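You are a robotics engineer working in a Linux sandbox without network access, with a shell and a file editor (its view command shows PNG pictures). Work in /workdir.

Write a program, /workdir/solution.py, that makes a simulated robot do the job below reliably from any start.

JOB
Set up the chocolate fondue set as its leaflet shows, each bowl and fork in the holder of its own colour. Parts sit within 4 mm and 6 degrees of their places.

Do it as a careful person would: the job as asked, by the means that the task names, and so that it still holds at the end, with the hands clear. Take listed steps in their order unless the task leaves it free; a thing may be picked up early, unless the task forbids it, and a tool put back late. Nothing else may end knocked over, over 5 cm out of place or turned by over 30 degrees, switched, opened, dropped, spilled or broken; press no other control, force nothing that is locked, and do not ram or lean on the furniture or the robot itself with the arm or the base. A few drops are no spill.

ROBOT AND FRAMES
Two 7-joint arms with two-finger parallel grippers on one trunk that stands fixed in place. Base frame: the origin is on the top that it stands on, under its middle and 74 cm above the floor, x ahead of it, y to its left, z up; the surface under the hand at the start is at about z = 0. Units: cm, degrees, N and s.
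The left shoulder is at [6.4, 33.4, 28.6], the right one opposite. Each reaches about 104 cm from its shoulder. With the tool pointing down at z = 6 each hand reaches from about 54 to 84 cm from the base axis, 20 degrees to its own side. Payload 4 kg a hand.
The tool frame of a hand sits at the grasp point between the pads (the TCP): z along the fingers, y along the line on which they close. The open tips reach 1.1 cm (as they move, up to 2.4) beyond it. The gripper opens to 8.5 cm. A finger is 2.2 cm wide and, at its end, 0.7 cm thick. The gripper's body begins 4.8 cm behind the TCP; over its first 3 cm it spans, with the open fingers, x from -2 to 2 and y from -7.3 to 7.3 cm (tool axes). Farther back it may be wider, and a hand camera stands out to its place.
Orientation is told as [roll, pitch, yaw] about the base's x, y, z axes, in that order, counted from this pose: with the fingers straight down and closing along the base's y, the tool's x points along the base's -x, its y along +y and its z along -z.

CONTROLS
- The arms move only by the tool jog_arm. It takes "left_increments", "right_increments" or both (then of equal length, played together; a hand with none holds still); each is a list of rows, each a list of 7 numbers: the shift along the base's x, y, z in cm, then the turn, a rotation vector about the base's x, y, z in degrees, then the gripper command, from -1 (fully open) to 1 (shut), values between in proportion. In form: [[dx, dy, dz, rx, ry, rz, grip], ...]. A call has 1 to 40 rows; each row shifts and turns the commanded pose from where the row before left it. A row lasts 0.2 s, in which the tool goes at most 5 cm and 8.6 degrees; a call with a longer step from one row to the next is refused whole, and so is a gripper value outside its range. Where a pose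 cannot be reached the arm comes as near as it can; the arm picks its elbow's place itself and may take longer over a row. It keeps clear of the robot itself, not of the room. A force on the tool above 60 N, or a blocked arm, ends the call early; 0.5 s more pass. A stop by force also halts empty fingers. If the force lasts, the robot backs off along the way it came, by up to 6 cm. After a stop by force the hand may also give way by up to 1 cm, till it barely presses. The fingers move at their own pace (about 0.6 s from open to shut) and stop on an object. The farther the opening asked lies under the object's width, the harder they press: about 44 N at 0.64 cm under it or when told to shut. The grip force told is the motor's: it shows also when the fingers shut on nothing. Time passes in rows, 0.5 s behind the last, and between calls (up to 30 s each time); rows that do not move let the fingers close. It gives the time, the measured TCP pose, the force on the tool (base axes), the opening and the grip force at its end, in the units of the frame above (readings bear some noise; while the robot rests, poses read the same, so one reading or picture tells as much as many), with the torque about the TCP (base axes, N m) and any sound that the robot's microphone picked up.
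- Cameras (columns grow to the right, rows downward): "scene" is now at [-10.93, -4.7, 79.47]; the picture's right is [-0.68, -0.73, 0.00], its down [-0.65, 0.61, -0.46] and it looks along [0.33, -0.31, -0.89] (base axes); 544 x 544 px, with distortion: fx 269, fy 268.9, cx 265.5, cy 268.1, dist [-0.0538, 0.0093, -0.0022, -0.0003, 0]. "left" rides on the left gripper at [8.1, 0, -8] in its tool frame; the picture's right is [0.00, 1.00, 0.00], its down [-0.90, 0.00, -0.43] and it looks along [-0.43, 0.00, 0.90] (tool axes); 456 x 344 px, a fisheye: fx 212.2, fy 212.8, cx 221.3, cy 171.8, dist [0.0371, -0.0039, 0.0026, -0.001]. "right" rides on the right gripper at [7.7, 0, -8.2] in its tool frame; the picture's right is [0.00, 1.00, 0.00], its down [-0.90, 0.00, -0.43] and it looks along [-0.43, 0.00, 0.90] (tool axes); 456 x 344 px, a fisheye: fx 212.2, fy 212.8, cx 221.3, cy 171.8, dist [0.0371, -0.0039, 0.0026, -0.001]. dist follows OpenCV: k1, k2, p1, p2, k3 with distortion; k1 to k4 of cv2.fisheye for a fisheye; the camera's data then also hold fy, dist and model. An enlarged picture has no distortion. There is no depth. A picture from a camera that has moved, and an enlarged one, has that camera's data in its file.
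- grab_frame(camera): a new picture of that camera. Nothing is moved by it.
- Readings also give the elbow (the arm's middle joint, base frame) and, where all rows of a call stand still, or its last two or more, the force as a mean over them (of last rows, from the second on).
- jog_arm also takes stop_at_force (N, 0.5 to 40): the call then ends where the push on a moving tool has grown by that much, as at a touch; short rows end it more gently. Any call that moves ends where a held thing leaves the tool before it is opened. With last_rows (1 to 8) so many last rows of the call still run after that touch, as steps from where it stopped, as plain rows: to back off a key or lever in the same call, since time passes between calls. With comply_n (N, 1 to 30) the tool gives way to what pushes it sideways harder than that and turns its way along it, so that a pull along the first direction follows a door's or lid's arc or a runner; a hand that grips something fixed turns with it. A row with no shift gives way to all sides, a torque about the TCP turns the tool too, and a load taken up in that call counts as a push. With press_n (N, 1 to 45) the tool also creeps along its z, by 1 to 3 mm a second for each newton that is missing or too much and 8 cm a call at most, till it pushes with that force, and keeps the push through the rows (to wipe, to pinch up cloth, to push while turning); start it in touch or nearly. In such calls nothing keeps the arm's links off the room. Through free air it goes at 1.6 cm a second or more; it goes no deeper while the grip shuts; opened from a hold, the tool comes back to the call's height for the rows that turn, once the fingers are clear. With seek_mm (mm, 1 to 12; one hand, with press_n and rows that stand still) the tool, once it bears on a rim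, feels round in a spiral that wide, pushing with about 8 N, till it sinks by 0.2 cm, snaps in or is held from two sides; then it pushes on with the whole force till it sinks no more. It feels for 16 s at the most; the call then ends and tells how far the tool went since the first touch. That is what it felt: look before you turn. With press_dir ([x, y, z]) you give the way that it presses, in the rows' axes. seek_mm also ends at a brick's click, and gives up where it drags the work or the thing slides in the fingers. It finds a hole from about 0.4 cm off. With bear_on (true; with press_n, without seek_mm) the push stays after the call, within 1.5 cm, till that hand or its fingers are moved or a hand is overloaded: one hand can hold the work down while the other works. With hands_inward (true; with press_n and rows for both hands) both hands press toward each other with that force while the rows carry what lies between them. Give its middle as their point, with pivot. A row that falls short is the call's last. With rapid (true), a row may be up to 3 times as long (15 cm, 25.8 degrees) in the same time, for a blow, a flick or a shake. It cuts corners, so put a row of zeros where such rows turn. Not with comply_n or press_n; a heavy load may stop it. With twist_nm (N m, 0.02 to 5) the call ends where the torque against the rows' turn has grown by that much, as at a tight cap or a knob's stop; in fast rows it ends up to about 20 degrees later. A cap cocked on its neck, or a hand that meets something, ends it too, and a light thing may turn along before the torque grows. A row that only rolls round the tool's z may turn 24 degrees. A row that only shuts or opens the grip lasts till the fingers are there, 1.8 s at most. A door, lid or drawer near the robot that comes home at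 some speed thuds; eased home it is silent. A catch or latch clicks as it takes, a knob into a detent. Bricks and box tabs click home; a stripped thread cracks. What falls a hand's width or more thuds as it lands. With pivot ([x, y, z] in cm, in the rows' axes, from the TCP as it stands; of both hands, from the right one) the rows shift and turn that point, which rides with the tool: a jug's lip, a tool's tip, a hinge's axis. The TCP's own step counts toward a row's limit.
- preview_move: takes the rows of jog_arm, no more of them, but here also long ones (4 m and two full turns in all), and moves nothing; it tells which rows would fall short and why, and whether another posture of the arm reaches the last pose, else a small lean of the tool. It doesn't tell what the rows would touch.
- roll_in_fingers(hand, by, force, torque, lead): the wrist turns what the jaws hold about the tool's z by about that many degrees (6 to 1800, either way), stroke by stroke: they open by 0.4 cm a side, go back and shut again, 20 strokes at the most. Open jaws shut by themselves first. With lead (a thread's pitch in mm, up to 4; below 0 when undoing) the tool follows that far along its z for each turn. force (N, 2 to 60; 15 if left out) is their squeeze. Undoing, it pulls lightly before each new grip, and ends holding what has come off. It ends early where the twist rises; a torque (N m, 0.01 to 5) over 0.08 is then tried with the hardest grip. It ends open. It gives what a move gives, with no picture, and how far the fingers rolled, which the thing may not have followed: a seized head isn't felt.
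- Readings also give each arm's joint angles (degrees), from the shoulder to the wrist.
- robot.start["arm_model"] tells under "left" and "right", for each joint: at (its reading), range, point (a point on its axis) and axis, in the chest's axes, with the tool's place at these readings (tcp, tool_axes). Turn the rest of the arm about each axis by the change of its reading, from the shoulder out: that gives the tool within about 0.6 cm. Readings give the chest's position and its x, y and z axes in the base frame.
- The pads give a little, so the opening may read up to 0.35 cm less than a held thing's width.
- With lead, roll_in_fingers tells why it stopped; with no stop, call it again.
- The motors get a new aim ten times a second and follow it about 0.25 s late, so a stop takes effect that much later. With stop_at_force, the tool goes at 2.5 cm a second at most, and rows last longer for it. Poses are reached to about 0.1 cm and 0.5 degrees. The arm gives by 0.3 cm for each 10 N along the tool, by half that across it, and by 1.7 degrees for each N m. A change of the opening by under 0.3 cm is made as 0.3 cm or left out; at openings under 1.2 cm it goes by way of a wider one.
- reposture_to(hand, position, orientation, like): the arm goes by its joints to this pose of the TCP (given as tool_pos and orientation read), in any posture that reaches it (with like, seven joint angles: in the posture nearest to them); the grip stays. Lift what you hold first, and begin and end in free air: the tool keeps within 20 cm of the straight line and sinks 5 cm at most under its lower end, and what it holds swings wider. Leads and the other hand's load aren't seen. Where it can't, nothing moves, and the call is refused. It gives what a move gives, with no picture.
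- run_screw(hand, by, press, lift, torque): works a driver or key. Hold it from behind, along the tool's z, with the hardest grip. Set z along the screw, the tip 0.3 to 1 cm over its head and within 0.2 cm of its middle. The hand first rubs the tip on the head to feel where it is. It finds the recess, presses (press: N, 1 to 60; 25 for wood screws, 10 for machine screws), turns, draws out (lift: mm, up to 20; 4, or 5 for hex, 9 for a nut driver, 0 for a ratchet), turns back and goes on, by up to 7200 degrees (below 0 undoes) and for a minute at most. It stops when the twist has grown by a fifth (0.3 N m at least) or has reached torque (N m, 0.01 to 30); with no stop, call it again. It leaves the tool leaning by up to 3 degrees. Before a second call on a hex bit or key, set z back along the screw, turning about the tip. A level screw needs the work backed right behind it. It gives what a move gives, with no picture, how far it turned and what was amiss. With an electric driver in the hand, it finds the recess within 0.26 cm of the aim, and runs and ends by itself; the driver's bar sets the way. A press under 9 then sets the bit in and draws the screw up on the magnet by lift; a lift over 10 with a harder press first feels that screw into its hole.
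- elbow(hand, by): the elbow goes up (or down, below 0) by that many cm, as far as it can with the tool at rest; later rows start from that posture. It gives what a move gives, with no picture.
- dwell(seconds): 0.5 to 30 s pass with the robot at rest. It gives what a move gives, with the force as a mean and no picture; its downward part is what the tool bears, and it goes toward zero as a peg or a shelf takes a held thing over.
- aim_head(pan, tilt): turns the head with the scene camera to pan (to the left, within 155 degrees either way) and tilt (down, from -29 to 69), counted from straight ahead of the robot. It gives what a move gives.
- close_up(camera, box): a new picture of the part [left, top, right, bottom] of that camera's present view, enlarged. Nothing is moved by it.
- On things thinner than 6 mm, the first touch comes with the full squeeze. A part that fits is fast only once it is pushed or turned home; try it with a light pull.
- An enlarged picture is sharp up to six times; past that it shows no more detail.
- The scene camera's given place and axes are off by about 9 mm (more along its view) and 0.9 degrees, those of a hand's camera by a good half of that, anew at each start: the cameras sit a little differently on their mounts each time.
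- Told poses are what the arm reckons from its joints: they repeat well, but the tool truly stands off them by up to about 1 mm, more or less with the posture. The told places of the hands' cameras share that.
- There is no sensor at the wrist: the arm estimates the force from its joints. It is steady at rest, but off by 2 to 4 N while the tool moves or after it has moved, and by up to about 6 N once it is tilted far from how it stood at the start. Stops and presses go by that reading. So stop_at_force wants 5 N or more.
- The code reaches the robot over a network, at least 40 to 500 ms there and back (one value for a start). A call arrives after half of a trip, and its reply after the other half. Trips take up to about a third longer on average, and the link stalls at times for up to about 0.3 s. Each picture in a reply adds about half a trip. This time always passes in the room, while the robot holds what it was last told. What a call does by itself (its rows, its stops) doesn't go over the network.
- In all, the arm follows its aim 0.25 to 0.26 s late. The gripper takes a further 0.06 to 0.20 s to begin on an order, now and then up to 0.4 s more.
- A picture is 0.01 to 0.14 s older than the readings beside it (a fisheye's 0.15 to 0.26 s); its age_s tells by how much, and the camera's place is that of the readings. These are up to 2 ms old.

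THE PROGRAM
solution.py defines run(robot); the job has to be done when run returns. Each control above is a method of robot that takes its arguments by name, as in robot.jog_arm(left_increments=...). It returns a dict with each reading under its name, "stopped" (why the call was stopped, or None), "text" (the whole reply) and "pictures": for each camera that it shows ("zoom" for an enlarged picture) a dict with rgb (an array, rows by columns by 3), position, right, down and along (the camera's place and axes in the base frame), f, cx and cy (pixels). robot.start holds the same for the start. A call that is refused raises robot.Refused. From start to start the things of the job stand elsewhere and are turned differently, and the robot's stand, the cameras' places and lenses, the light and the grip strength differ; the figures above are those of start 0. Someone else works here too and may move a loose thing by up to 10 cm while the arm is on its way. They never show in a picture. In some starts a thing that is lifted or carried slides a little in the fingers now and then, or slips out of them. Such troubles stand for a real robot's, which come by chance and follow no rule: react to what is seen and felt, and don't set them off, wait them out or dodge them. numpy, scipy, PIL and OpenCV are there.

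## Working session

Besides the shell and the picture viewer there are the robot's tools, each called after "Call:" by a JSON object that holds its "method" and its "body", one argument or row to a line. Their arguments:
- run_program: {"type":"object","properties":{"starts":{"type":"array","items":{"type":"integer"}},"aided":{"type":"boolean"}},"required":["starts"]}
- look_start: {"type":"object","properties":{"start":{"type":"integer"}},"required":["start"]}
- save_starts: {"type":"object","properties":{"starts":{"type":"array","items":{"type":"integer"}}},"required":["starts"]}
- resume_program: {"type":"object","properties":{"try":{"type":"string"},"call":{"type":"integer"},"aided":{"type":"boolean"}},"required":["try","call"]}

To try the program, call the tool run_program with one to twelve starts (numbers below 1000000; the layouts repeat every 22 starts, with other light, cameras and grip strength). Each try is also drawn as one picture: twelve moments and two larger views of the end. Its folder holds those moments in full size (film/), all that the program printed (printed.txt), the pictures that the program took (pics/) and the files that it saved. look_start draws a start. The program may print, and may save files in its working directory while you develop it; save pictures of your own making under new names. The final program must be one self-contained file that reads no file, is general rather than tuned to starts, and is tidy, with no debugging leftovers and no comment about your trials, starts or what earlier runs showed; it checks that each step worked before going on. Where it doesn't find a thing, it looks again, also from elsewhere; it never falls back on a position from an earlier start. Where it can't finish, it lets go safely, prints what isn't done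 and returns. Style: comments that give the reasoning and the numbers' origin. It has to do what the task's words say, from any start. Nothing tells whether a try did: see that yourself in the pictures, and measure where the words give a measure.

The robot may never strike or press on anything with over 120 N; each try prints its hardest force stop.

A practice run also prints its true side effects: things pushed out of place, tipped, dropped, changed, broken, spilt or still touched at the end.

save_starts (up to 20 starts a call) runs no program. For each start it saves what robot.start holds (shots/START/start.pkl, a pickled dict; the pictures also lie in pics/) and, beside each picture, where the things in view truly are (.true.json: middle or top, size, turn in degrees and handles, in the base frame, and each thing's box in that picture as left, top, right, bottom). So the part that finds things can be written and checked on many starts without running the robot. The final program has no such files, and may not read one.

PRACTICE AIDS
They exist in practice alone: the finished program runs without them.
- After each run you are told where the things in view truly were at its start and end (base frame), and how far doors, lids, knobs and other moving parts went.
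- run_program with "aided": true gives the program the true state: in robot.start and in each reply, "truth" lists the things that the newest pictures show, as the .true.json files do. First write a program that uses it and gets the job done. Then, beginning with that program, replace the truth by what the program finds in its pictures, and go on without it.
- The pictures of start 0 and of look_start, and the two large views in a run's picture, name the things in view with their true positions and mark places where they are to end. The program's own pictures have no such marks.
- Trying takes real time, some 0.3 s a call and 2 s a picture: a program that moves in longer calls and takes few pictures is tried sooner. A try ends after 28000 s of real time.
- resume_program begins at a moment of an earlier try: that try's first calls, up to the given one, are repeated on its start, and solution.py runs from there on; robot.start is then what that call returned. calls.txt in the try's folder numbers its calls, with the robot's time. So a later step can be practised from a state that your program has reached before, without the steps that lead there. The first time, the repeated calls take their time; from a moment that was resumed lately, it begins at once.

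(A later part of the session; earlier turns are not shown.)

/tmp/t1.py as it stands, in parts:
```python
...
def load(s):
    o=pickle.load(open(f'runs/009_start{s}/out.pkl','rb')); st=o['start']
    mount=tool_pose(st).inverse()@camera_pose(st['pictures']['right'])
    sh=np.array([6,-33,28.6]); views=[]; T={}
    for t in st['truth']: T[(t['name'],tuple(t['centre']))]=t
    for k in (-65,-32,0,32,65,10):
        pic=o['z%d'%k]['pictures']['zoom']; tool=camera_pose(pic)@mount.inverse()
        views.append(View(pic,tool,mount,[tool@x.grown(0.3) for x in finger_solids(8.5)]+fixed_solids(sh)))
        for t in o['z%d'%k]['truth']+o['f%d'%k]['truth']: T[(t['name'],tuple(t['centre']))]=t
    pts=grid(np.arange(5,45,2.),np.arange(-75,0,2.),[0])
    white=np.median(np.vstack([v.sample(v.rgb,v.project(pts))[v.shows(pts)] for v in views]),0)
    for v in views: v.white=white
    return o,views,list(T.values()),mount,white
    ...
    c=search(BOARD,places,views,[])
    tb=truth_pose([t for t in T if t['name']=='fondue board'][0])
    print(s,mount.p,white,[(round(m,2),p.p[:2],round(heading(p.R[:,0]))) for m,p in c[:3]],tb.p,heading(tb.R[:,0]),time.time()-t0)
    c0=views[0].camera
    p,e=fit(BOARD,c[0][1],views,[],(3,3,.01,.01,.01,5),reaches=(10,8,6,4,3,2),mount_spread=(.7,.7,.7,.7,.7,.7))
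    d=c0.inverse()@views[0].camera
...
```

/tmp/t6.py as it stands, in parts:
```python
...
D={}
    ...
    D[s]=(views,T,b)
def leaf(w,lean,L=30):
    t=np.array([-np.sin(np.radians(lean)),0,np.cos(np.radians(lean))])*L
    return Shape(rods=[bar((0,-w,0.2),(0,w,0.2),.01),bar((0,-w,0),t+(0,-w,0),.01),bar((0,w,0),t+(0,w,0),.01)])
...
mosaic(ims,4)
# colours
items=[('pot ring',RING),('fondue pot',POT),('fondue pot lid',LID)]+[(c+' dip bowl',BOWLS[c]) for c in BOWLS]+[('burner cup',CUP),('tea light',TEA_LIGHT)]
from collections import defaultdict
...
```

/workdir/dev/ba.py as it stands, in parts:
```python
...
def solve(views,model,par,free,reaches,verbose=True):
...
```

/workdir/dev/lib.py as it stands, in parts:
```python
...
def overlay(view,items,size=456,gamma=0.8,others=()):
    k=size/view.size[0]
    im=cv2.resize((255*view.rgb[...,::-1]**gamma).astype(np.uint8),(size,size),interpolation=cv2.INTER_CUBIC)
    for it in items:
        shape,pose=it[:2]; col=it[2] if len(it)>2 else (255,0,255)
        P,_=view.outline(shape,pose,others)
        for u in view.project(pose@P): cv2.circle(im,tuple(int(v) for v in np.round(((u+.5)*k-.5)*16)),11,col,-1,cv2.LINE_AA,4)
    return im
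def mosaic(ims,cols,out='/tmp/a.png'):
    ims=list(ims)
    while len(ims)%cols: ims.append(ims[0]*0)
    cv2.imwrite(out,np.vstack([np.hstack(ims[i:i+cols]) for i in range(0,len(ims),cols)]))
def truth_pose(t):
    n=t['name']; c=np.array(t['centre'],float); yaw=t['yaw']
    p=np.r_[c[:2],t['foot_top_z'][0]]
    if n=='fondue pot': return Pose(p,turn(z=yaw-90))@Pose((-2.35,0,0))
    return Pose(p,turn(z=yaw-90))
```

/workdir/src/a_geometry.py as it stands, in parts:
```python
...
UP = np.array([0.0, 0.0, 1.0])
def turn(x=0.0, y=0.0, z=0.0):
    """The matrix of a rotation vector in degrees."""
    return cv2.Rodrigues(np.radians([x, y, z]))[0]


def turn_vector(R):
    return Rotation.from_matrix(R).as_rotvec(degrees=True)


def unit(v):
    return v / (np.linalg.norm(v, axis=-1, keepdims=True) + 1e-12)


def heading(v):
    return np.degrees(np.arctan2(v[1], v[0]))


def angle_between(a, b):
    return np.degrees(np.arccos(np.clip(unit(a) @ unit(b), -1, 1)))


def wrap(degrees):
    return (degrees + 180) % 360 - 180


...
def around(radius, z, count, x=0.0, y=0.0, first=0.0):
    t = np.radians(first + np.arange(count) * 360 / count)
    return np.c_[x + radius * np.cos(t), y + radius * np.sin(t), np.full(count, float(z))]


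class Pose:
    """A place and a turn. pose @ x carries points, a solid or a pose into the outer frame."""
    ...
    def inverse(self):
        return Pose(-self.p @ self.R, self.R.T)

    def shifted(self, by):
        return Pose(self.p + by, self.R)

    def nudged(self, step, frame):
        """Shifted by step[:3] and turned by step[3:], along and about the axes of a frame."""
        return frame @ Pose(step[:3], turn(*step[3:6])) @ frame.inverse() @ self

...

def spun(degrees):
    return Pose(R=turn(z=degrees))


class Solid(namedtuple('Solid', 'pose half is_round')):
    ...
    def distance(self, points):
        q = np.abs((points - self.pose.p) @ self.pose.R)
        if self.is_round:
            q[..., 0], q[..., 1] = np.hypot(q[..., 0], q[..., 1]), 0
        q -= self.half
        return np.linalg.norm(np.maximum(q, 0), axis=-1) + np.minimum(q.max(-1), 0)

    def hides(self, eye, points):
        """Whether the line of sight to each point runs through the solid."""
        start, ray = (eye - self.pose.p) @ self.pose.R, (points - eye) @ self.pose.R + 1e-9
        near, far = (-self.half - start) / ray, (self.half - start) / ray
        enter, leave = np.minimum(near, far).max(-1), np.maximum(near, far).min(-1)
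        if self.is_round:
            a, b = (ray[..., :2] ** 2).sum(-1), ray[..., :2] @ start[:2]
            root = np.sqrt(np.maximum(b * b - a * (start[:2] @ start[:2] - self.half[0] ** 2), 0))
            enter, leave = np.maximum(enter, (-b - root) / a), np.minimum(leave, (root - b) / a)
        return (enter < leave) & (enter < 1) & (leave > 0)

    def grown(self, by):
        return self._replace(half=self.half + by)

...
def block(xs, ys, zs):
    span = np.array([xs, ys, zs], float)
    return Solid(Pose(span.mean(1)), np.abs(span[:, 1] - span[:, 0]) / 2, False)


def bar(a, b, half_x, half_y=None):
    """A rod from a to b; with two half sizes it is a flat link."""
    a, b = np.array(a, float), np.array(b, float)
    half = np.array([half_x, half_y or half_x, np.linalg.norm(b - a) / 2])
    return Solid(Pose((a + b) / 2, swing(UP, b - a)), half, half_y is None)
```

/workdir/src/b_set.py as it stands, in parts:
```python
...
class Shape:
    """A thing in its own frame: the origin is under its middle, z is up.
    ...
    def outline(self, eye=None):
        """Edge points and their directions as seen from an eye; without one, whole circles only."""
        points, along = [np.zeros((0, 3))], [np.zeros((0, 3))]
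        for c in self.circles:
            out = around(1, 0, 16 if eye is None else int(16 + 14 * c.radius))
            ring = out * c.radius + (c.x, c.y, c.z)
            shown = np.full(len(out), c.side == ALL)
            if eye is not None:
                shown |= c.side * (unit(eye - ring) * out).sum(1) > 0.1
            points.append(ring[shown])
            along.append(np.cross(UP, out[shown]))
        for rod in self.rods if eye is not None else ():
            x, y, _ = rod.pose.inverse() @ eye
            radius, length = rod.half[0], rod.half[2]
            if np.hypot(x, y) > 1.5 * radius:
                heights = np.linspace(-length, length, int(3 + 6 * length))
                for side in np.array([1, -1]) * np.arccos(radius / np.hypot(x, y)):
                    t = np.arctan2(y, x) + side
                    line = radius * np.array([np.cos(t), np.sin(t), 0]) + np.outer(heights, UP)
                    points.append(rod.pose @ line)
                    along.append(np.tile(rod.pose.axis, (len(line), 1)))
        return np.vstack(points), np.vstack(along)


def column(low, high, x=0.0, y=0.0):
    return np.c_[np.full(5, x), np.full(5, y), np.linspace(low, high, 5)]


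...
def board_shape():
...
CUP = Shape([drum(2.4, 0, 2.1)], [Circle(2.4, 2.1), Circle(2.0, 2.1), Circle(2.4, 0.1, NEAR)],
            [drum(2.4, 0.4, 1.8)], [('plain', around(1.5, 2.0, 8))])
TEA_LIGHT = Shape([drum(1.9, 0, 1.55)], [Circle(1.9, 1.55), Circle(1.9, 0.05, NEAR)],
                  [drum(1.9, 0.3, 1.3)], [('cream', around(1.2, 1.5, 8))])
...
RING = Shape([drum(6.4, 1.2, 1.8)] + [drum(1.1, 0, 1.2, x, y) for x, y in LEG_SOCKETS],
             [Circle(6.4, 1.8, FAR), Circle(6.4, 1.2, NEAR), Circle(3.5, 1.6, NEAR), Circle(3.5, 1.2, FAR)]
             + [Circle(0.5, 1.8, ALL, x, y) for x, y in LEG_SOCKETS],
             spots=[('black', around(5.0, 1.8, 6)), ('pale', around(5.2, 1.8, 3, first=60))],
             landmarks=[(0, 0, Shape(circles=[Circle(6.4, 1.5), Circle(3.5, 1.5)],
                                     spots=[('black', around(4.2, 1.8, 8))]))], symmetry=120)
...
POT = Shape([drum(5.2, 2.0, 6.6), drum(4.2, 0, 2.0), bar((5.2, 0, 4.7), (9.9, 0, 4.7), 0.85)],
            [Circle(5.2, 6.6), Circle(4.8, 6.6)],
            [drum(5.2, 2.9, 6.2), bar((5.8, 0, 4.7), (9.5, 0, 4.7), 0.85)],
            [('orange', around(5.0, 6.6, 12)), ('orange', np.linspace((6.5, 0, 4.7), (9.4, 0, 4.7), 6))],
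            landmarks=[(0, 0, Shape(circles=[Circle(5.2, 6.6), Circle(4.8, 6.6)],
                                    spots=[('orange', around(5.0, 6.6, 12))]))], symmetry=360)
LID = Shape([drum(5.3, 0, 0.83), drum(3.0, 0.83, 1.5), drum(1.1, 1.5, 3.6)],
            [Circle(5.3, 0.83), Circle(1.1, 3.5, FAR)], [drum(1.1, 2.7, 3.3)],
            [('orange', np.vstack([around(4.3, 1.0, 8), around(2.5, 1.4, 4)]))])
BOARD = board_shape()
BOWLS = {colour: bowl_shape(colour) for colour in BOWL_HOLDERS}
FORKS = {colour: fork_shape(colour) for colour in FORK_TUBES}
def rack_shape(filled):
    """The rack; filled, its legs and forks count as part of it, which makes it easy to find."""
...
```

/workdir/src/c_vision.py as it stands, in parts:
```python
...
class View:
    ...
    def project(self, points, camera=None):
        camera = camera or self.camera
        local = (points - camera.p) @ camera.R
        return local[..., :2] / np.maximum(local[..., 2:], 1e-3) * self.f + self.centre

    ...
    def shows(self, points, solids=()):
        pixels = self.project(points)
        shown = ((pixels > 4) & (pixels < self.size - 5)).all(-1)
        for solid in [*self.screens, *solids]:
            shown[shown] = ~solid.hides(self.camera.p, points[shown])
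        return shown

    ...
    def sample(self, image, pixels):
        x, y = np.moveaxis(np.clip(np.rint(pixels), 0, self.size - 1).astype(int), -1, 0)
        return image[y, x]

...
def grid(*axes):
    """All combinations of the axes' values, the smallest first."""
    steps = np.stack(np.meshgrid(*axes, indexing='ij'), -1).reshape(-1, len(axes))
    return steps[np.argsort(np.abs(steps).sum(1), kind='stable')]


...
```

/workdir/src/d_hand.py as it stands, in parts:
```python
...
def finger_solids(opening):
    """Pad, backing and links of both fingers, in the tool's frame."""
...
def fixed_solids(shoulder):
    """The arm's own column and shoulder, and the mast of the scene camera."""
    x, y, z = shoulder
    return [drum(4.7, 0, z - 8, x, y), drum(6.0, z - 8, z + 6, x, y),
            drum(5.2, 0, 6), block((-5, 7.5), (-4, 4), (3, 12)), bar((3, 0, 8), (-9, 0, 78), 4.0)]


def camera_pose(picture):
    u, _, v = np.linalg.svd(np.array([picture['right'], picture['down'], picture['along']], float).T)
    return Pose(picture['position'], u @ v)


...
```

View /tmp/a.png

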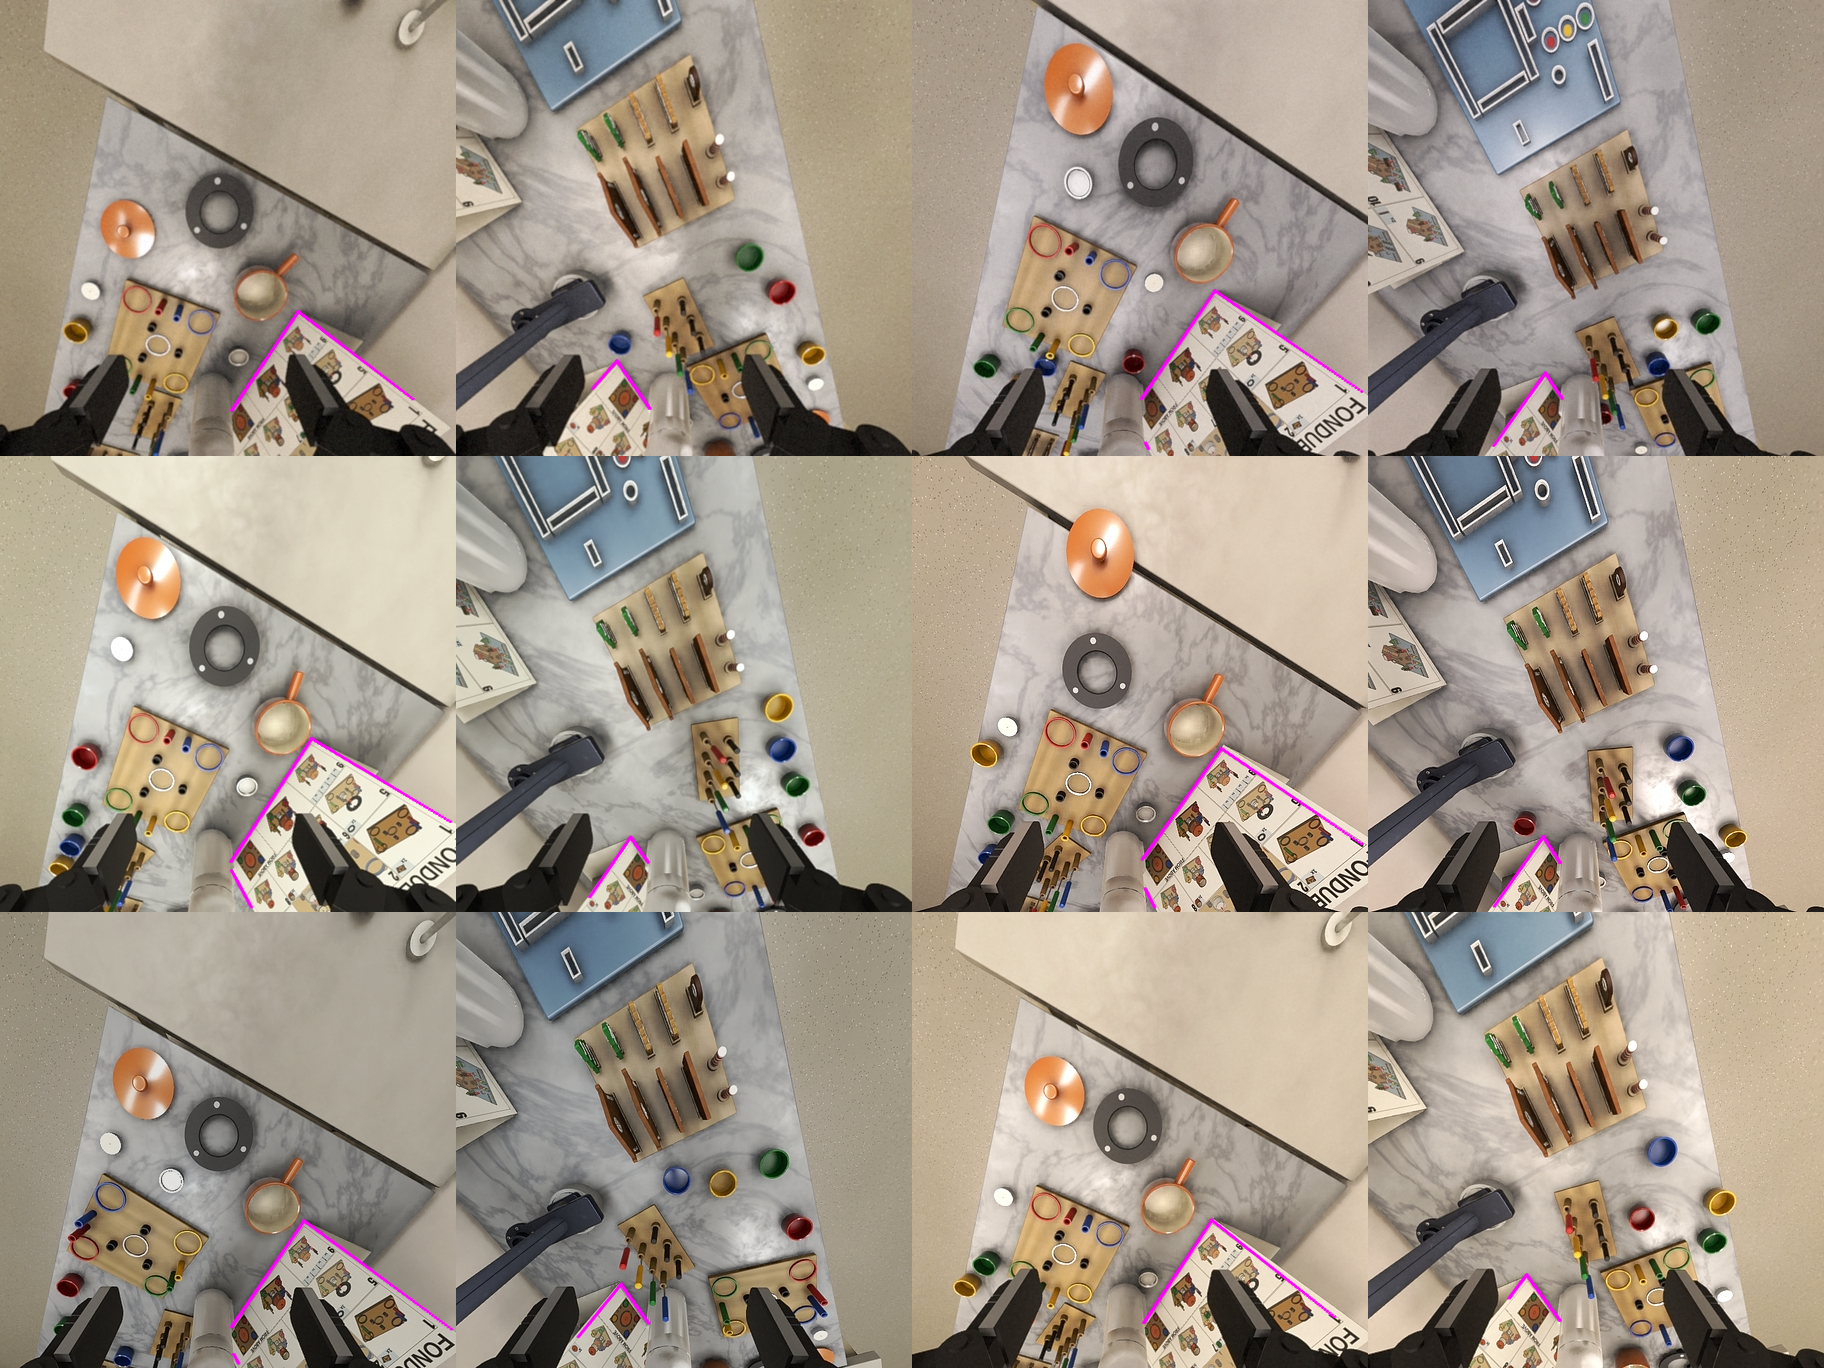

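```bash
cd /workdir; cat > /tmp/t7.py <<'E'
import sys;sys.path.insert(0,'/workdir/dev');sys.path.insert(0,'/tmp')
from lib import *
from t1 import load
for s in (0,5,11,16):
    o,views,T,mount,white=load(s)
    pts=grid(np.arange(5,45,2.),np.arange(-75,0,2.),[0])
    a=np.vstack([v.sample(v.rgb,v.project(pts))[v.shows(pts)] for v in views])
    r=a[:,2]/a[:,0]
    print(s,white,len(a),np.percentile(r,(10,25,40,50,60,75,90)),np.median(a[(r>np.percentile(r,60))&(r<np.percentile(r,90))],0), views[2].rgb[240,300:306].mean(0))
E
python3 /tmp/t7.py
```

```text
0 [0.57 0.49 0.38] 3621 [nan nan nan nan nan nan nan] [nan nan nan] [0.69 0.66 0.63]
5 [0.49 0.4  0.31] 3623 [nan nan nan nan nan nan nan] [nan nan nan] [0.56 0.52 0.5 ]
11 [0.54 0.48 0.42] 3656 [nan nan nan nan nan nan nan] [nan nan nan] [0.73 0.69 0.7 ]
16 [0.65 0.55 0.43] 3628 [nan nan nan nan nan nan nan] [nan nan nan] [0.79 0.74 0.69]/tmp/t7.py:8: RuntimeWarning: invalid value encountered in divide
  r=a[:,2]/a[:,0]
numpy/_core/fromnumeric.py:3860: RuntimeWarning: Mean of empty slice.
  return _methods._mean(a, axis=axis, dtype=dtype,
numpy/_core/_methods.py:136: RuntimeWarning: invalid value encountered in divide
  ret = um.true_divide(
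/tmp/t7.py:8: RuntimeWarning: divide by zero encountered in divide
  r=a[:,2]/a[:,0]
```

```bash
cd /workdir; python3 - <<'E'
s=open('/tmp/t1.py').read()
s=s.replace("white=np.median(np.vstack([v.sample(v.rgb,v.project(pts))[v.shows(pts)] for v in views]),0)","a=np.vstack([v.sample(v.rgb,v.project(pts))[v.shows(pts)] for v in views]); white=np.median(a[np.argsort(a.min(1)/(a.max(1)+.1))[-len(a)//3:]],0)")
open('/tmp/t1.py','w').write(s)
s=open('/tmp/t6.py').read()
s=s[:s.index('def leaf')]+s[s.index('# colours'):]
s=s.replace("('pot ring',RING),","('pot ring',RING),('pot ring',RING.landmarks[0][2]),").replace("S[n,c]","S[n,c,len(pts)]")
s+="\nprint([D[s][0][0].white for s in D])"
open('/tmp/t6b.py','w').write(s)
E
python3 /tmp/t6b.py | sed 's/np.float64//g; s/array//g'
```

```text
('pot ring', 'black', 6)       H [-14.  41. 219.] S [0.01 0.03 0.09] V [0.22 0.25 0.64 1.32]
('pot ring', 'pale', 3)        H [ 22. 202. 227.] S [0.01 0.02 0.04] V [0.99 1.09 1.21 1.34]
('pot ring', 'black', 8)       H [-30.  19.  44.] S [0.03 0.06 0.12] V [0.2  0.23 0.29 0.38]
('fondue pot', 'orange', 12)   H [19. 23. 28.] S [0.32 0.54 0.69] V [0.65 0.77 0.98 1.23]
('fondue pot', 'orange', 6)    H [18. 21. 30.] S [0.36 0.56 0.73] V [0.83 0.92 1.12 1.44]
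('fondue pot lid', 'orange', 12) H [21. 24. 30.] S [0.12 0.67 0.77] V [1.11 1.15 1.26 1.5 ]
('blue dip bowl', 'blue', 12)  H [225. 227. 230.] S [0.39 0.59 0.81] V [0.28 0.42 0.68 0.91]
('red dip bowl', 'red', 12)    H [-0.  2.  3.] S [0.4  0.63 0.86] V [0.32 0.44 0.75 1.02]
('yellow dip bowl', 'yellow', 12) H [38. 42. 47.] S [0.47 0.63 0.88] V [0.61 0.77 1.2  1.4 ]
('green dip bowl', 'green', 12) H [114. 120. 126.] S [0.22 0.42 0.69] V [0.18 0.3  0.54 0.78]
('burner cup', 'plain', 8)     H [ 28.  38. 210.] S [0.02 0.11 0.2 ] V [0.29 0.49 0.81 1.55]
('tea light', 'cream', 8)      H [ 49. 130. 210.] S [0.04 0.06 0.1 ] V [1.36 1.41 1.47 1.61]
('board', 'blue', 12)          H [226. 237. 261.] S [0.26 0.43 0.68] V [0.2  0.31 0.55 0.8 ]
('board', 'red', 12)           H [ 3.  9. 14.] S [0.58 0.73 0.92] V [0.43 0.61 0.88 1.07]
('board', 'yellow', 12)        H [38. 43. 46.] S [0.54 0.7  0.96] V [0.47 0.64 1.08 1.41]
('board', 'green', 12)         H [ 71.  87. 113.] S [0.37 0.52 0.78] V [0.18 0.35 0.59 0.85]
('board', 'blue', 5)           H [224. 227. 232.] S [0.59 0.73 0.85] V [0.2  0.23 0.34 0.65]
('board', 'red', 5)            H [0. 3. 6.] S [0.77 0.91 1.  ] V [0.24 0.36 0.5  0.75]
('board', 'yellow', 5)         H [34. 36. 45.] S [0.73 0.94 1.  ] V [0.33 0.45 0.66 0.94]
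('board', 'green', 5)          H [102. 112. 120.] S [0.54 0.7  0.82] V [0.1  0.18 0.26 0.47]
('rack', 'black', 5)           H [11. 29. 40.] S [0.1  0.42 0.93] V [0.05 0.07 0.09 0.24]
('rack', 'blue', 5)            H [223. 225. 231.] S [0.21 0.72 0.82] V [0.26 0.3  0.41 0.92]
('rack', 'red', 5)             H [0. 2. 7.] S [0.41 0.81 0.91] V [0.41 0.44 0.54 1.11]
('rack', 'yellow', 5)          H [33. 36. 49.] S [0.53 0.87 0.95] V [0.53 0.61 0.75 1.24]
('rack', 'green', 5)           H [101. 116. 124.] S [0.17 0.63 0.73] V [0.2  0.23 0.28 0.73]
('wood', 'w', 12)              H [33. 37. 39.] S [0.41 0.51 0.59] V [0.75 0.86 1.01 1.14]
('table', 't', 36)             H [  6. 142. 234.] S [0.01 0.02 0.5 ] V [0.3  0.61 1.05 1.3 ]
[([0.66, 0.63, 0.6 ], dtype=float32), ([0.65, 0.62, 0.62], dtype=float32), ([0.72, 0.68, 0.64], dtype=float32), ([0.56, 0.53, 0.49], dtype=float32), ([0.72, 0.71, 0.68], dtype=float32), ([0.62, 0.6 , 0.61], dtype=float32), ([0.67, 0.62, 0.6 ], dtype=float32), ([0.55, 0.55, 0.54], dtype=float32), ([0.75, 0.7 , 0.65], dtype=float32), ([0.73, 0.69, 0.64], dtype=float32)]
```

```bash
cd /workdir/src; python3 - <<'E'
s=open('a_geometry.py').read()
old=s[s.index("    def hides(self, eye, points):"):s.index("    def grown(self, by):")]
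new='''    def entry(self, eye, points):
        """At what share of the way to each point the line of sight enters the solid; inf if never."""
        start, ray = (eye - self.pose.p) @ self.pose.R, (points - eye) @ self.pose.R + 1e-9
        near, far = (-self.half - start) / ray, (self.half - start) / ray
        enter, leave = np.minimum(near, far).max(-1), np.maximum(near, far).min(-1)
        if self.is_round:
            a, b = (ray[..., :2] ** 2).sum(-1), ray[..., :2] @ start[:2]
            root = np.sqrt(np.maximum(b * b - a * (start[:2] @ start[:2] - self.half[0] ** 2), 0))
            enter, leave = np.maximum(enter, (-b - root) / a), np.minimum(leave, (root - b) / a)
        return np.where((enter < leave) & (leave > 0), enter, np.inf)

'''
s=s.replace(old,new)
s=s.replace('''def spun(degrees):''','''def between(a, b, share):
    """The pose at that share of the straight way from a to b."""
    return Pose(a.p + share * (b.p - a.p), turn(*share * turn_vector(b.R @ a.R.T)) @ a.R)


def spun(degrees):''')
s=s.replace('''def turn_vector(R):
    return Rotation.from_matrix(R).as_rotvec(degrees=True)
''','''def turn_vector(R):
    return Rotation.from_matrix(R).as_rotvec(degrees=True)


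def ramp(value, low, high):
    return np.clip((value - low) / (high - low), 0, 1)


def span(half, step):
    return np.arange(-round(half / step), round(half / step) + 1) * step


def grid(*axes):
    """All combinations of the axes' values, the smallest first."""
    steps = np.stack(np.meshgrid(*axes, indexing='ij'), -1).reshape(-1, len(axes))
    return steps[np.argsort(np.abs(steps).sum(1), kind='stable')]
''')
s=s.rstrip('\n')+'''


def gaps(points, solids, enough):
    """The least distance from the points to each solid, as far as it is under enough."""
    result = np.full(len(solids), float(enough))
    points = points[np.argsort(points[:, 2])]
    x, y, z = np.ascontiguousarray(points.T)
    for i, solid in enumerate(solids):
        middle, extent = solid.pose.p, np.abs(solid.pose.R) @ solid.half + enough
        low = slice(np.searchsorted(z, middle[2] + extent[2]))
        near = (np.abs(x[low] - middle[0]) < extent[0]) & (np.abs(y[low] - middle[1]) < extent[1])
        if near.any():
            result[i] = min(enough, solid.distance(points[low][near]).min())
    return result


'''
open('a_geometry.py','w').write(s)

s=open('b_set.py').read()
s=s.replace("spots=[('black', around(5.0, 1.8, 6)), ","spots=[('black', around(4.2, 1.8, 6)), ")
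s=s.replace('''BOARD = board_shape()
''','''# The leaflet is 42 cm wide and leans back by 26 degrees from its lower edge.
SHEET = Pose(R=turn(y=-26))
LEAFLET = Shape([SHEET @ block((-3, 0), (-21, 21), (0, 36))],
                rods=[SHEET @ bar(a, b, 0.01) for a, b in (((0, -21, 0.2), (0, 21, 0.2)),
                      ((0, -21, 0), (0, -21, 28)), ((0, 21, 0), (0, 21, 28)))])
BOARD = board_shape()
''')
open('b_set.py','w').write(s)
E
cat > c_vision.py <<'E'
# ------------------------------------------------------------------------------------------ seeing

# Hue, half width of the hue and least saturation, measured with the grey table top taken as white.
HUES = {'red': (4, 14, 0.4), 'orange': (23, 12, 0.35), 'yellow': (41, 14, 0.55),
        'green': (112, 55, 0.25), 'blue': (230, 35, 0.3)}
# Least brightness of things without a colour, the table top being 1.
GREYS = {'plain': 0.2, 'pale': 0.7, 'cream': 1.05}


class View:
    """One undistorted picture, with the poses of camera and tool, and the solids that block it."""

    def __init__(self, picture, camera, tool, screens, white):
        self.camera, self.tool, self.white, self.maps = camera, tool, white, {}
        self.f, self.centre = picture['f'], np.array([picture['cx'], picture['cy']])
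        self.rgb = np.asarray(picture['rgb'], np.float32) / 255
        self.size = np.array(self.rgb.shape[1::-1])
        # The root lifts edges between dark things to the level of those between bright ones.
        self.smooth = cv2.GaussianBlur(np.sqrt(self.rgb), (0, 0), 0.7)
        pixels = np.dstack(np.meshgrid(*(np.arange(1, n, 3) for n in self.size)))
        ends = camera @ np.dstack([(pixels - self.centre) / self.f, np.ones(pixels.shape[:2])])
        depth = np.min([solid.entry(camera.p, ends) for solid in screens], 0)
        self.free_depth = cv2.resize(depth, tuple(self.size), interpolation=cv2.INTER_NEAREST)

    def project(self, points, camera=None):
        camera = camera or self.camera
        local = (points - camera.p) @ camera.R
        return local[..., :2] / np.maximum(local[..., 2:], 1e-3) * self.f + self.centre

    def normals(self, points, along):
        x, y = np.moveaxis(unit(self.project(points + 0.01 * along) - self.project(points)), -1, 0)
        return np.stack([-y, x], -1)

    def sample(self, image, pixels):
        x, y = np.moveaxis(np.clip(np.rint(pixels), 0, self.size - 1).astype(int), -1, 0)
        return image[y, x]

    def scale(self, points):
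        """Pixels to a cm at the points."""
        return self.f / np.linalg.norm(points.reshape(-1, 3).mean(0) - self.camera.p)

    def shows(self, points, solids=()):
        pixels = self.project(points)
        shown = ((pixels > 4) & (pixels < self.size - 5)).all(-1)
        shown &= (points - self.camera.p) @ self.camera.axis < self.sample(self.free_depth, pixels)
        for solid in solids:
            shown[shown] = solid.entry(self.camera.p, points[shown]) > 1
        return shown

    def outline(self, shape, pose, others):
        """The edge points of a shape that this picture should show, in the shape's frame."""
        points, along = shape.outline(pose.inverse() @ self.camera.p)
        shown = self.shows(pose @ points, others)
        return points[shown], along[shown]

    def edge_field(self, pixels, normals, blur):
        """How strongly edges there have the given normal (1 at best, -1 across it), and any normal."""
        if blur not in self.maps:
            dx, dy = (cv2.Sobel(self.smooth, cv2.CV_32F, i, 1 - i, scale=1 / 8) for i in (1, 0))
            # With the angle doubled, light-to-dark and dark-to-light add up while grain cancels.
            doubled = np.dstack([(dx * dx - dy * dy).sum(2), (2 * dx * dy).sum(2)])
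            power = (dx * dx + dy * dy).sum(2, keepdims=True)
            self.maps[blur] = cv2.GaussianBlur(doubled / (power + 0.03 ** 2), (0, 0), blur)
        x, y = np.moveaxis(normals, -1, 0)
        a, b = np.moveaxis(self.sample(self.maps[blur], pixels), -1, 0)
        return a * (x * x - y * y) + b * 2 * x * y, np.hypot(a, b)

    def colour(self, name, pixels):
        """From 0 to 1, how well each pixel has the colour."""
        if name not in self.maps:
            hue, saturation, value = cv2.split(cv2.cvtColor(self.rgb / self.white, cv2.COLOR_RGB2HSV))
            if name in HUES:
                middle, width, least = HUES[name]
                match = ramp(np.abs(wrap(hue - middle)), width, width / 2)
                match *= ramp(saturation, least - 0.15, least + 0.1)
            elif name in GREYS:
                match = ramp(value, GREYS[name], GREYS[name] + 0.2) * ramp(saturation, 0.35, 0.25)
            else:
                match = ramp(value, 0.6, 0.45) * ramp(value * saturation, 0.2, 0.1)
            self.maps[name] = match
        return self.sample(self.maps[name], pixels)

    def nearest_edges(self, points, along, reach):
        """For each point the clearest edge of its direction within reach pixels, and if there is one."""
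        pixels, normals = self.project(points), self.normals(points, along)
        steps = np.arange(-reach - 1, reach + 1.01, 0.5)
        profile = 0
        for side in (-1, 0, 1):
            line = (pixels + side * normals[:, ::-1] * (1, -1))[:, None] + normals[:, None] * steps[:, None]
            profile += cv2.remap(self.smooth, line.astype(np.float32), None, cv2.INTER_CUBIC,
                                 borderMode=cv2.BORDER_REPLICATE) / 3
        slope = np.linalg.norm(profile[:, 2:] - profile[:, :-2], axis=2)
        before, here, after = slope[:, :-2], slope[:, 1:-1], slope[:, 2:]
        steps = steps[2:-2]
        aligned, strength = self.edge_field(line[:, 2:-2], normals[:, None], 1.0)
        peak = (here >= after) & (here > before) & (here > 0.02) & (aligned > 0.7 * strength)
        merit = np.where(peak, np.sqrt(here) * np.exp(-0.5 * (steps / (0.6 * reach)) ** 2), 0)
        best = np.arange(len(points)), merit.argmax(1)
        offset = steps[best[1]] + 0.25 * (before - after)[best] / ((before - 2 * here + after)[best] - 1e-9)
        return pixels + normals * offset[:, None], normals, merit[best] > 0


def fit(shape, pose, views, others, spread, frame=None, reaches=(6, 4, 2.5), seat_spread=()):
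    """Move a shape till its outline lies on the pictures' edges.

    spread: how far it may be off, as three shifts and three turns in the frame's axes. With
    seat_spread the camera's seat on the hand is fitted too, and the views are set right.
    Returns the pose and the share of the outline that lies on an edge.
    """
    frame = frame or Pose(pose.p)
    spread = np.r_[spread, seat_spread]
    cameras = [view.camera for view in views]

    def placed(x):
        seat = Pose(x[6:9], turn(*x[9:])) if seat_spread else Pose()
        return pose.nudged(x, frame), [camera @ seat for camera in cameras]

    def misses(x):
        now, eyes = placed(x)
        return np.concatenate([[]] + [
            ((views[i].project(now @ points, eyes[i]) - found) * normals).sum(1) / grain
            for i, points, found, normals, grain in matches])

    x = np.zeros(len(spread))
    for reach in reaches:
        now, matches, count = placed(x)[0], [], 0
        for i, view in enumerate(views):
            points, along = view.outline(shape, now, others)
            if len(points):
                # The shapes are true to about 0.4 mm; in near views that is more than a pixel.
                grain = max(1, 0.04 * view.scale(now @ points))
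                found, normals, good = view.nearest_edges(now @ points, along @ now.R.T, reach * grain)
                matches.append((i, points[good], found[good], normals[good], grain))
                count += len(points)
        for _ in range(4):
            miss = misses(x)
            slopes = np.stack([(misses(x + 1e-3 * e) - miss) / 1e-3 for e in np.eye(len(x))], 1)
            # Cauchy weights shut out foreign edges.
            weighted = slopes.T / (1 + (miss / max(0.5, reach / 5)) ** 2)
            x = x - np.linalg.solve(weighted @ slopes + np.diag(spread ** -2.0), weighted @ miss + x / spread ** 2)
        for view, camera in zip(views, placed(x)[1]):
            view.camera = camera
    return placed(x)[0], (np.abs(misses(x)) < 1).sum() / max(count, 30)


def colour_match(shape, poses, views, others):
    """For each pose, from 0 to 1, how well the shape's spots have their colours."""
    shares = []
    for colour, spots in shape.spots:
        points = np.array([pose @ spots for pose in poses])
        total, count = 0, 0
        for view in views:
            shown = view.shows(points, others)
            total += (view.colour(colour, view.project(points)) * shown).sum(1)
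            count += shown.sum(1)
        shares.append(total / np.maximum(count, 2))
    return np.mean(shares, 0)


def best_edge_match(shape, poses, views, others, tolerance):
    """Of poses near the first, the one whose outline runs along most edges, within tolerance cm."""
    total = np.zeros(len(poses))
    turns, places = np.array([pose.R.T for pose in poses]), np.array([pose.p for pose in poses])
    for view in views:
        points, along = shape.outline(poses[0].inverse() @ view.camera.p)
        free = np.ones(len(points), bool)
        for solid in others:
            free &= solid.entry(view.camera.p, poses[0] @ points) > 1
        keep = np.flatnonzero(free)[::1 + free.sum() // 200]
        if len(keep):
            points, along = points[keep] @ turns + places[:, None], along[keep] @ turns
            blur = np.ceil(0.5 * tolerance * view.scale(points[0]))
            aligned, _ = view.edge_field(view.project(points), view.normals(points, along), blur)
            total += (aligned * view.shows(points)).sum(1)
    return poses[total.argmax()]


def landmark_places(mark, places, views, others, count):
    """The few best of many places for a round feature that stands upright."""
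    rim, along = mark.outline()
    colour, spots = mark.spots[0]
    score, seen = np.zeros(len(places)), np.zeros(len(places))
    for view in views:
        shown = np.flatnonzero(view.shows(places + spots.mean(0), others))
        seen[shown] += 1
        match = view.colour(colour, view.project(places[shown, None] + spots)).mean(1)
        shown, match = shown[match > 0.15], match[match > 0.15]
        if len(rim):
            points = places[shown, None] + rim
            match *= view.edge_field(view.project(points), view.normals(points, along), 1.5)[0].mean(1)
        score[shown] += match
    score /= seen + 1    # one picture alone proves little
    best = []
    while len(best) < count and score.max(initial=0) > 0:
        best.append(places[score.argmax()])
        score[np.linalg.norm(places - best[-1], axis=1) < 1.5] = 0
    return best


ON_TABLE = (1.0, 1.0, 0.03, 0.03, 0.03, 5.0)


def search(shape, places, views, others):
    """Candidates (merit, pose) for an upright thing, the best first."""
    found = []
    for x, y, mark in shape.landmarks:
        for place in landmark_places(mark, places, views, others, 2 if len(shape.landmarks) > 1 else 5):
            poses = [Pose(place) @ spun(a) @ Pose((-x, -y, 0)) for a in np.arange(0, shape.symmetry or 1, 2.0)]
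            matches = colour_match(shape, poses, views, others)
            if matches.max() > 0.2:
                poses = [poses[matches.argmax()].shifted(s) for s in grid(span(0.6, 0.15), span(0.6, 0.15), [0])]
                pose = best_edge_match(shape, poses, views, others, 0.2)
                pose, edges = fit(shape, pose, views, others, ON_TABLE, reaches=(4, 2.5))
                found.append((edges * colour_match(shape, [pose], views, others)[0], pose))
    return sorted(found, key=lambda candidate: -candidate[0])


E
python3 - <<'E'
s=open('/workdir/src/b_set.py').read()
old=s[s.index("        return np.vstack(points), np.vstack(along)"):s.index("def column(")]
new='''        points, along = np.vstack(points), np.vstack(along)
        for solid in self.solids if eye is not None else ():
            shown = (solid.entry(eye, points) > 1) | (solid.distance(points) < 0.1)
            points, along = points[shown], along[shown]
        return points, along


'''
s=s.replace(old,new); open('/workdir/src/b_set.py','w').write(s)
s=open('/tmp/t1.py').read()
s=s.replace("View(pic,tool,mount,[tool@x.grown(0.3) for x in finger_solids(8.5)]+fixed_solids(sh))","View(pic,camera_pose(pic),tool,[tool@x.grown(0.3) for x in finger_solids(8.5)]+fixed_solids(sh),None)").replace('mount_spread','seat_spread')
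open('/tmp/t1.py','w').write(s)
E
cd /workdir; cat > /tmp/t4.py <<'E'
import sys;sys.path.insert(0,'/workdir/dev');sys.path.insert(0,'/tmp')
from lib import *
from t1 import load
items=[('rack',rack_shape(True)),('pot ring',RING),('fondue pot',POT),('fondue pot lid',LID)]+[(c+' dip bowl',BOWLS[c]) for c in BOWLS]+[('burner cup',CUP),('tea light',TEA_LIGHT)]
print([n for n,_ in items])
for s in map(int,sys.argv[1:]):
    o,views,T,mount,white=load(s); t0=time.time()
    tb=truth_pose([t for t in T if t['name']=='fondue board'][0])
    b,e=fit(BOARD,tb,views,[],(.05,.05,.01,.01,.01,.3),reaches=(12,10,8,6,4,3,2),seat_spread=(.7,.7,.7,.7,.7,.7))
    others=[b@x for x in BOARD.solids]; got=[(BOARD,b)]
    lp=best_edge_match(LEAFLET,[Pose((-2,-40,0)).shifted(d) for d in grid(span(6,.6),span(30,.6),[0])],views,[],.8)
    lp,le=fit(LEAFLET,lp,views,[],ON_TABLE); others+=[lp@x for x in LEAFLET.solids]; got.append((LEAFLET,lp))
    allp=grid(np.arange(-8,50,.4),np.arange(-92,14,.4),[0])
    out='%2d b%.2f l%.2f %s'%(s,e,le,lp.p[:2].round())
    for n,sh in items:
        places=allp
        for x in others+fixed_solids((6,-33,28.6)): places=places[x.distance(places+0.5*UP)>1.0]
        c=search(sh,places,views,others)
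        tt=[t for t in T if t['name']==n]
        if n=='rack':
            L=[t for t in T if t['name']=='stand leg']; tp=Pose(np.r_[np.mean([t['centre'][:2] for t in L],0),0],turn(z=L[0]['yaw']-90))
        else: tp=truth_pose(tt[0]) if tt else Pose()
        good=[(m,p) for m,p in c if np.linalg.norm(p.p-tp.p)<1]; bad=[(m,p) for m,p in c if np.linalg.norm(p.p-tp.p)>=1]
        out+=' | %2d/%2d'%(100*good[0][0] if good else -1,100*bad[0][0] if bad else 0)
        if good and sh.symmetry: out+=' %+.0f'%(wrap((heading(good[0][1].R[:,0])-heading(tp.R[:,0]))*360/sh.symmetry)*sh.symmetry/360)
        if c and n!='burner cup': others+=[c[0][1]@x for x in sh.solids]; got.append((sh,c[0][1]))
    print(out,'%.0fs'%(time.time()-t0))
ims=[]
for v in views[2:5]+views[5:]:
    im=overlay(v,got,456); im[np.isfinite(v.free_depth)]//=2; im[np.isfinite(v.free_depth),2]+=80; ims.append(im)
mosaic(ims,4)
E
python3 /tmp/t4.py 2 4 5 7 11 14 15 16 17 0
```

```text
['rack', 'pot ring', 'fondue pot', 'fondue pot lid', 'blue dip bowl', 'red dip bowl', 'yellow dip bowl', 'green dip bowl', 'burner cup', 'tea light']
 2 b0.76 l0.87 [ -0. -46.] | 55/ 5 +1 | 74/14 +0 | 62/16 +2 | 77/ 0 | 70/ 0 | 61/ 0 | 63/13 | 65/ 9 | 77/48 | 79/26 15s
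 4 b0.75 l0.90 [ -2. -27.] | 59/ 9 +0 | 68/10 +0 | 59/ 9 +0 | 73/ 0 | 77/ 4 | 60/ 7 | 53/ 0 | 64/ 7 | 68/38 | 85/58 15s
 5 b0.71 l0.91 [ -2. -28.] | 53/ 6 -1 | 65/ 8 -0 | 54/ 7 -1 | 71/ 0 | 56/ 6 | 50/ 9 | 49/ 0 | 58/ 0 | 69/42 | 81/25 15s
 7 b0.78 l0.88 [ -2. -48.] | 58/11 +0 | 71/11 +0 | 68/17 +0 | 79/ 0 | 69/11 | 61/14 | 58/ 7 | 62/14 | 67/57 | 83/10 15s
11 b0.80 l0.82 [ -1. -41.] | 62/24 +0 | 75/12 -0 | 61/17 +1 | 75/ 0 | 71/ 6 | 74/ 0 | 52/ 0 | 68/10 | 66/58 | 87/25 16s
14 b0.81 l0.90 [ -1. -47.] | 65/12 +0 | 76/19 +0 | 64/18 +4 | 71/17 | 79/14 | 74/15 | 52/15 | 70/12 | 60/57 | 87/17 15s
15 b0.82 l0.82 [ -3. -43.] | 69/ 0 +1 | 76/ 7 -0 | 74/19 +0 | 67/12 | 73/ 7 | 65/15 | 52/ 7 | 67/ 9 | 71/48 | 81/30 15s
16 b0.78 l0.83 [ -3. -42.] | 55/ 3 +0 | 71/11 -0 | 65/18 +2 | 63/17 | 62/ 5 | 72/ 0 | 54/ 0 | 59/ 3 | 62/47 | 81/ 7 17s
17 b0.77 l0.88 [ -1. -51.] | 56/ 4 +0 | 76/20 +1 | 43/15 +9 | 82/ 0 | 63/ 0 | 58/ 5 | 64/ 8 | 59/11 | 58/59 | 80/ 8 16s
 0 b0.72 l0.87 [ -3. -41.] | 47/ 3 +1 | 68/17 +0 | 58/17 +4 | 74/ 9 | 58/ 0 | 57/ 0 | 53/ 0 | 54/ 8 | 56/50 | 79/ 6 16s
```

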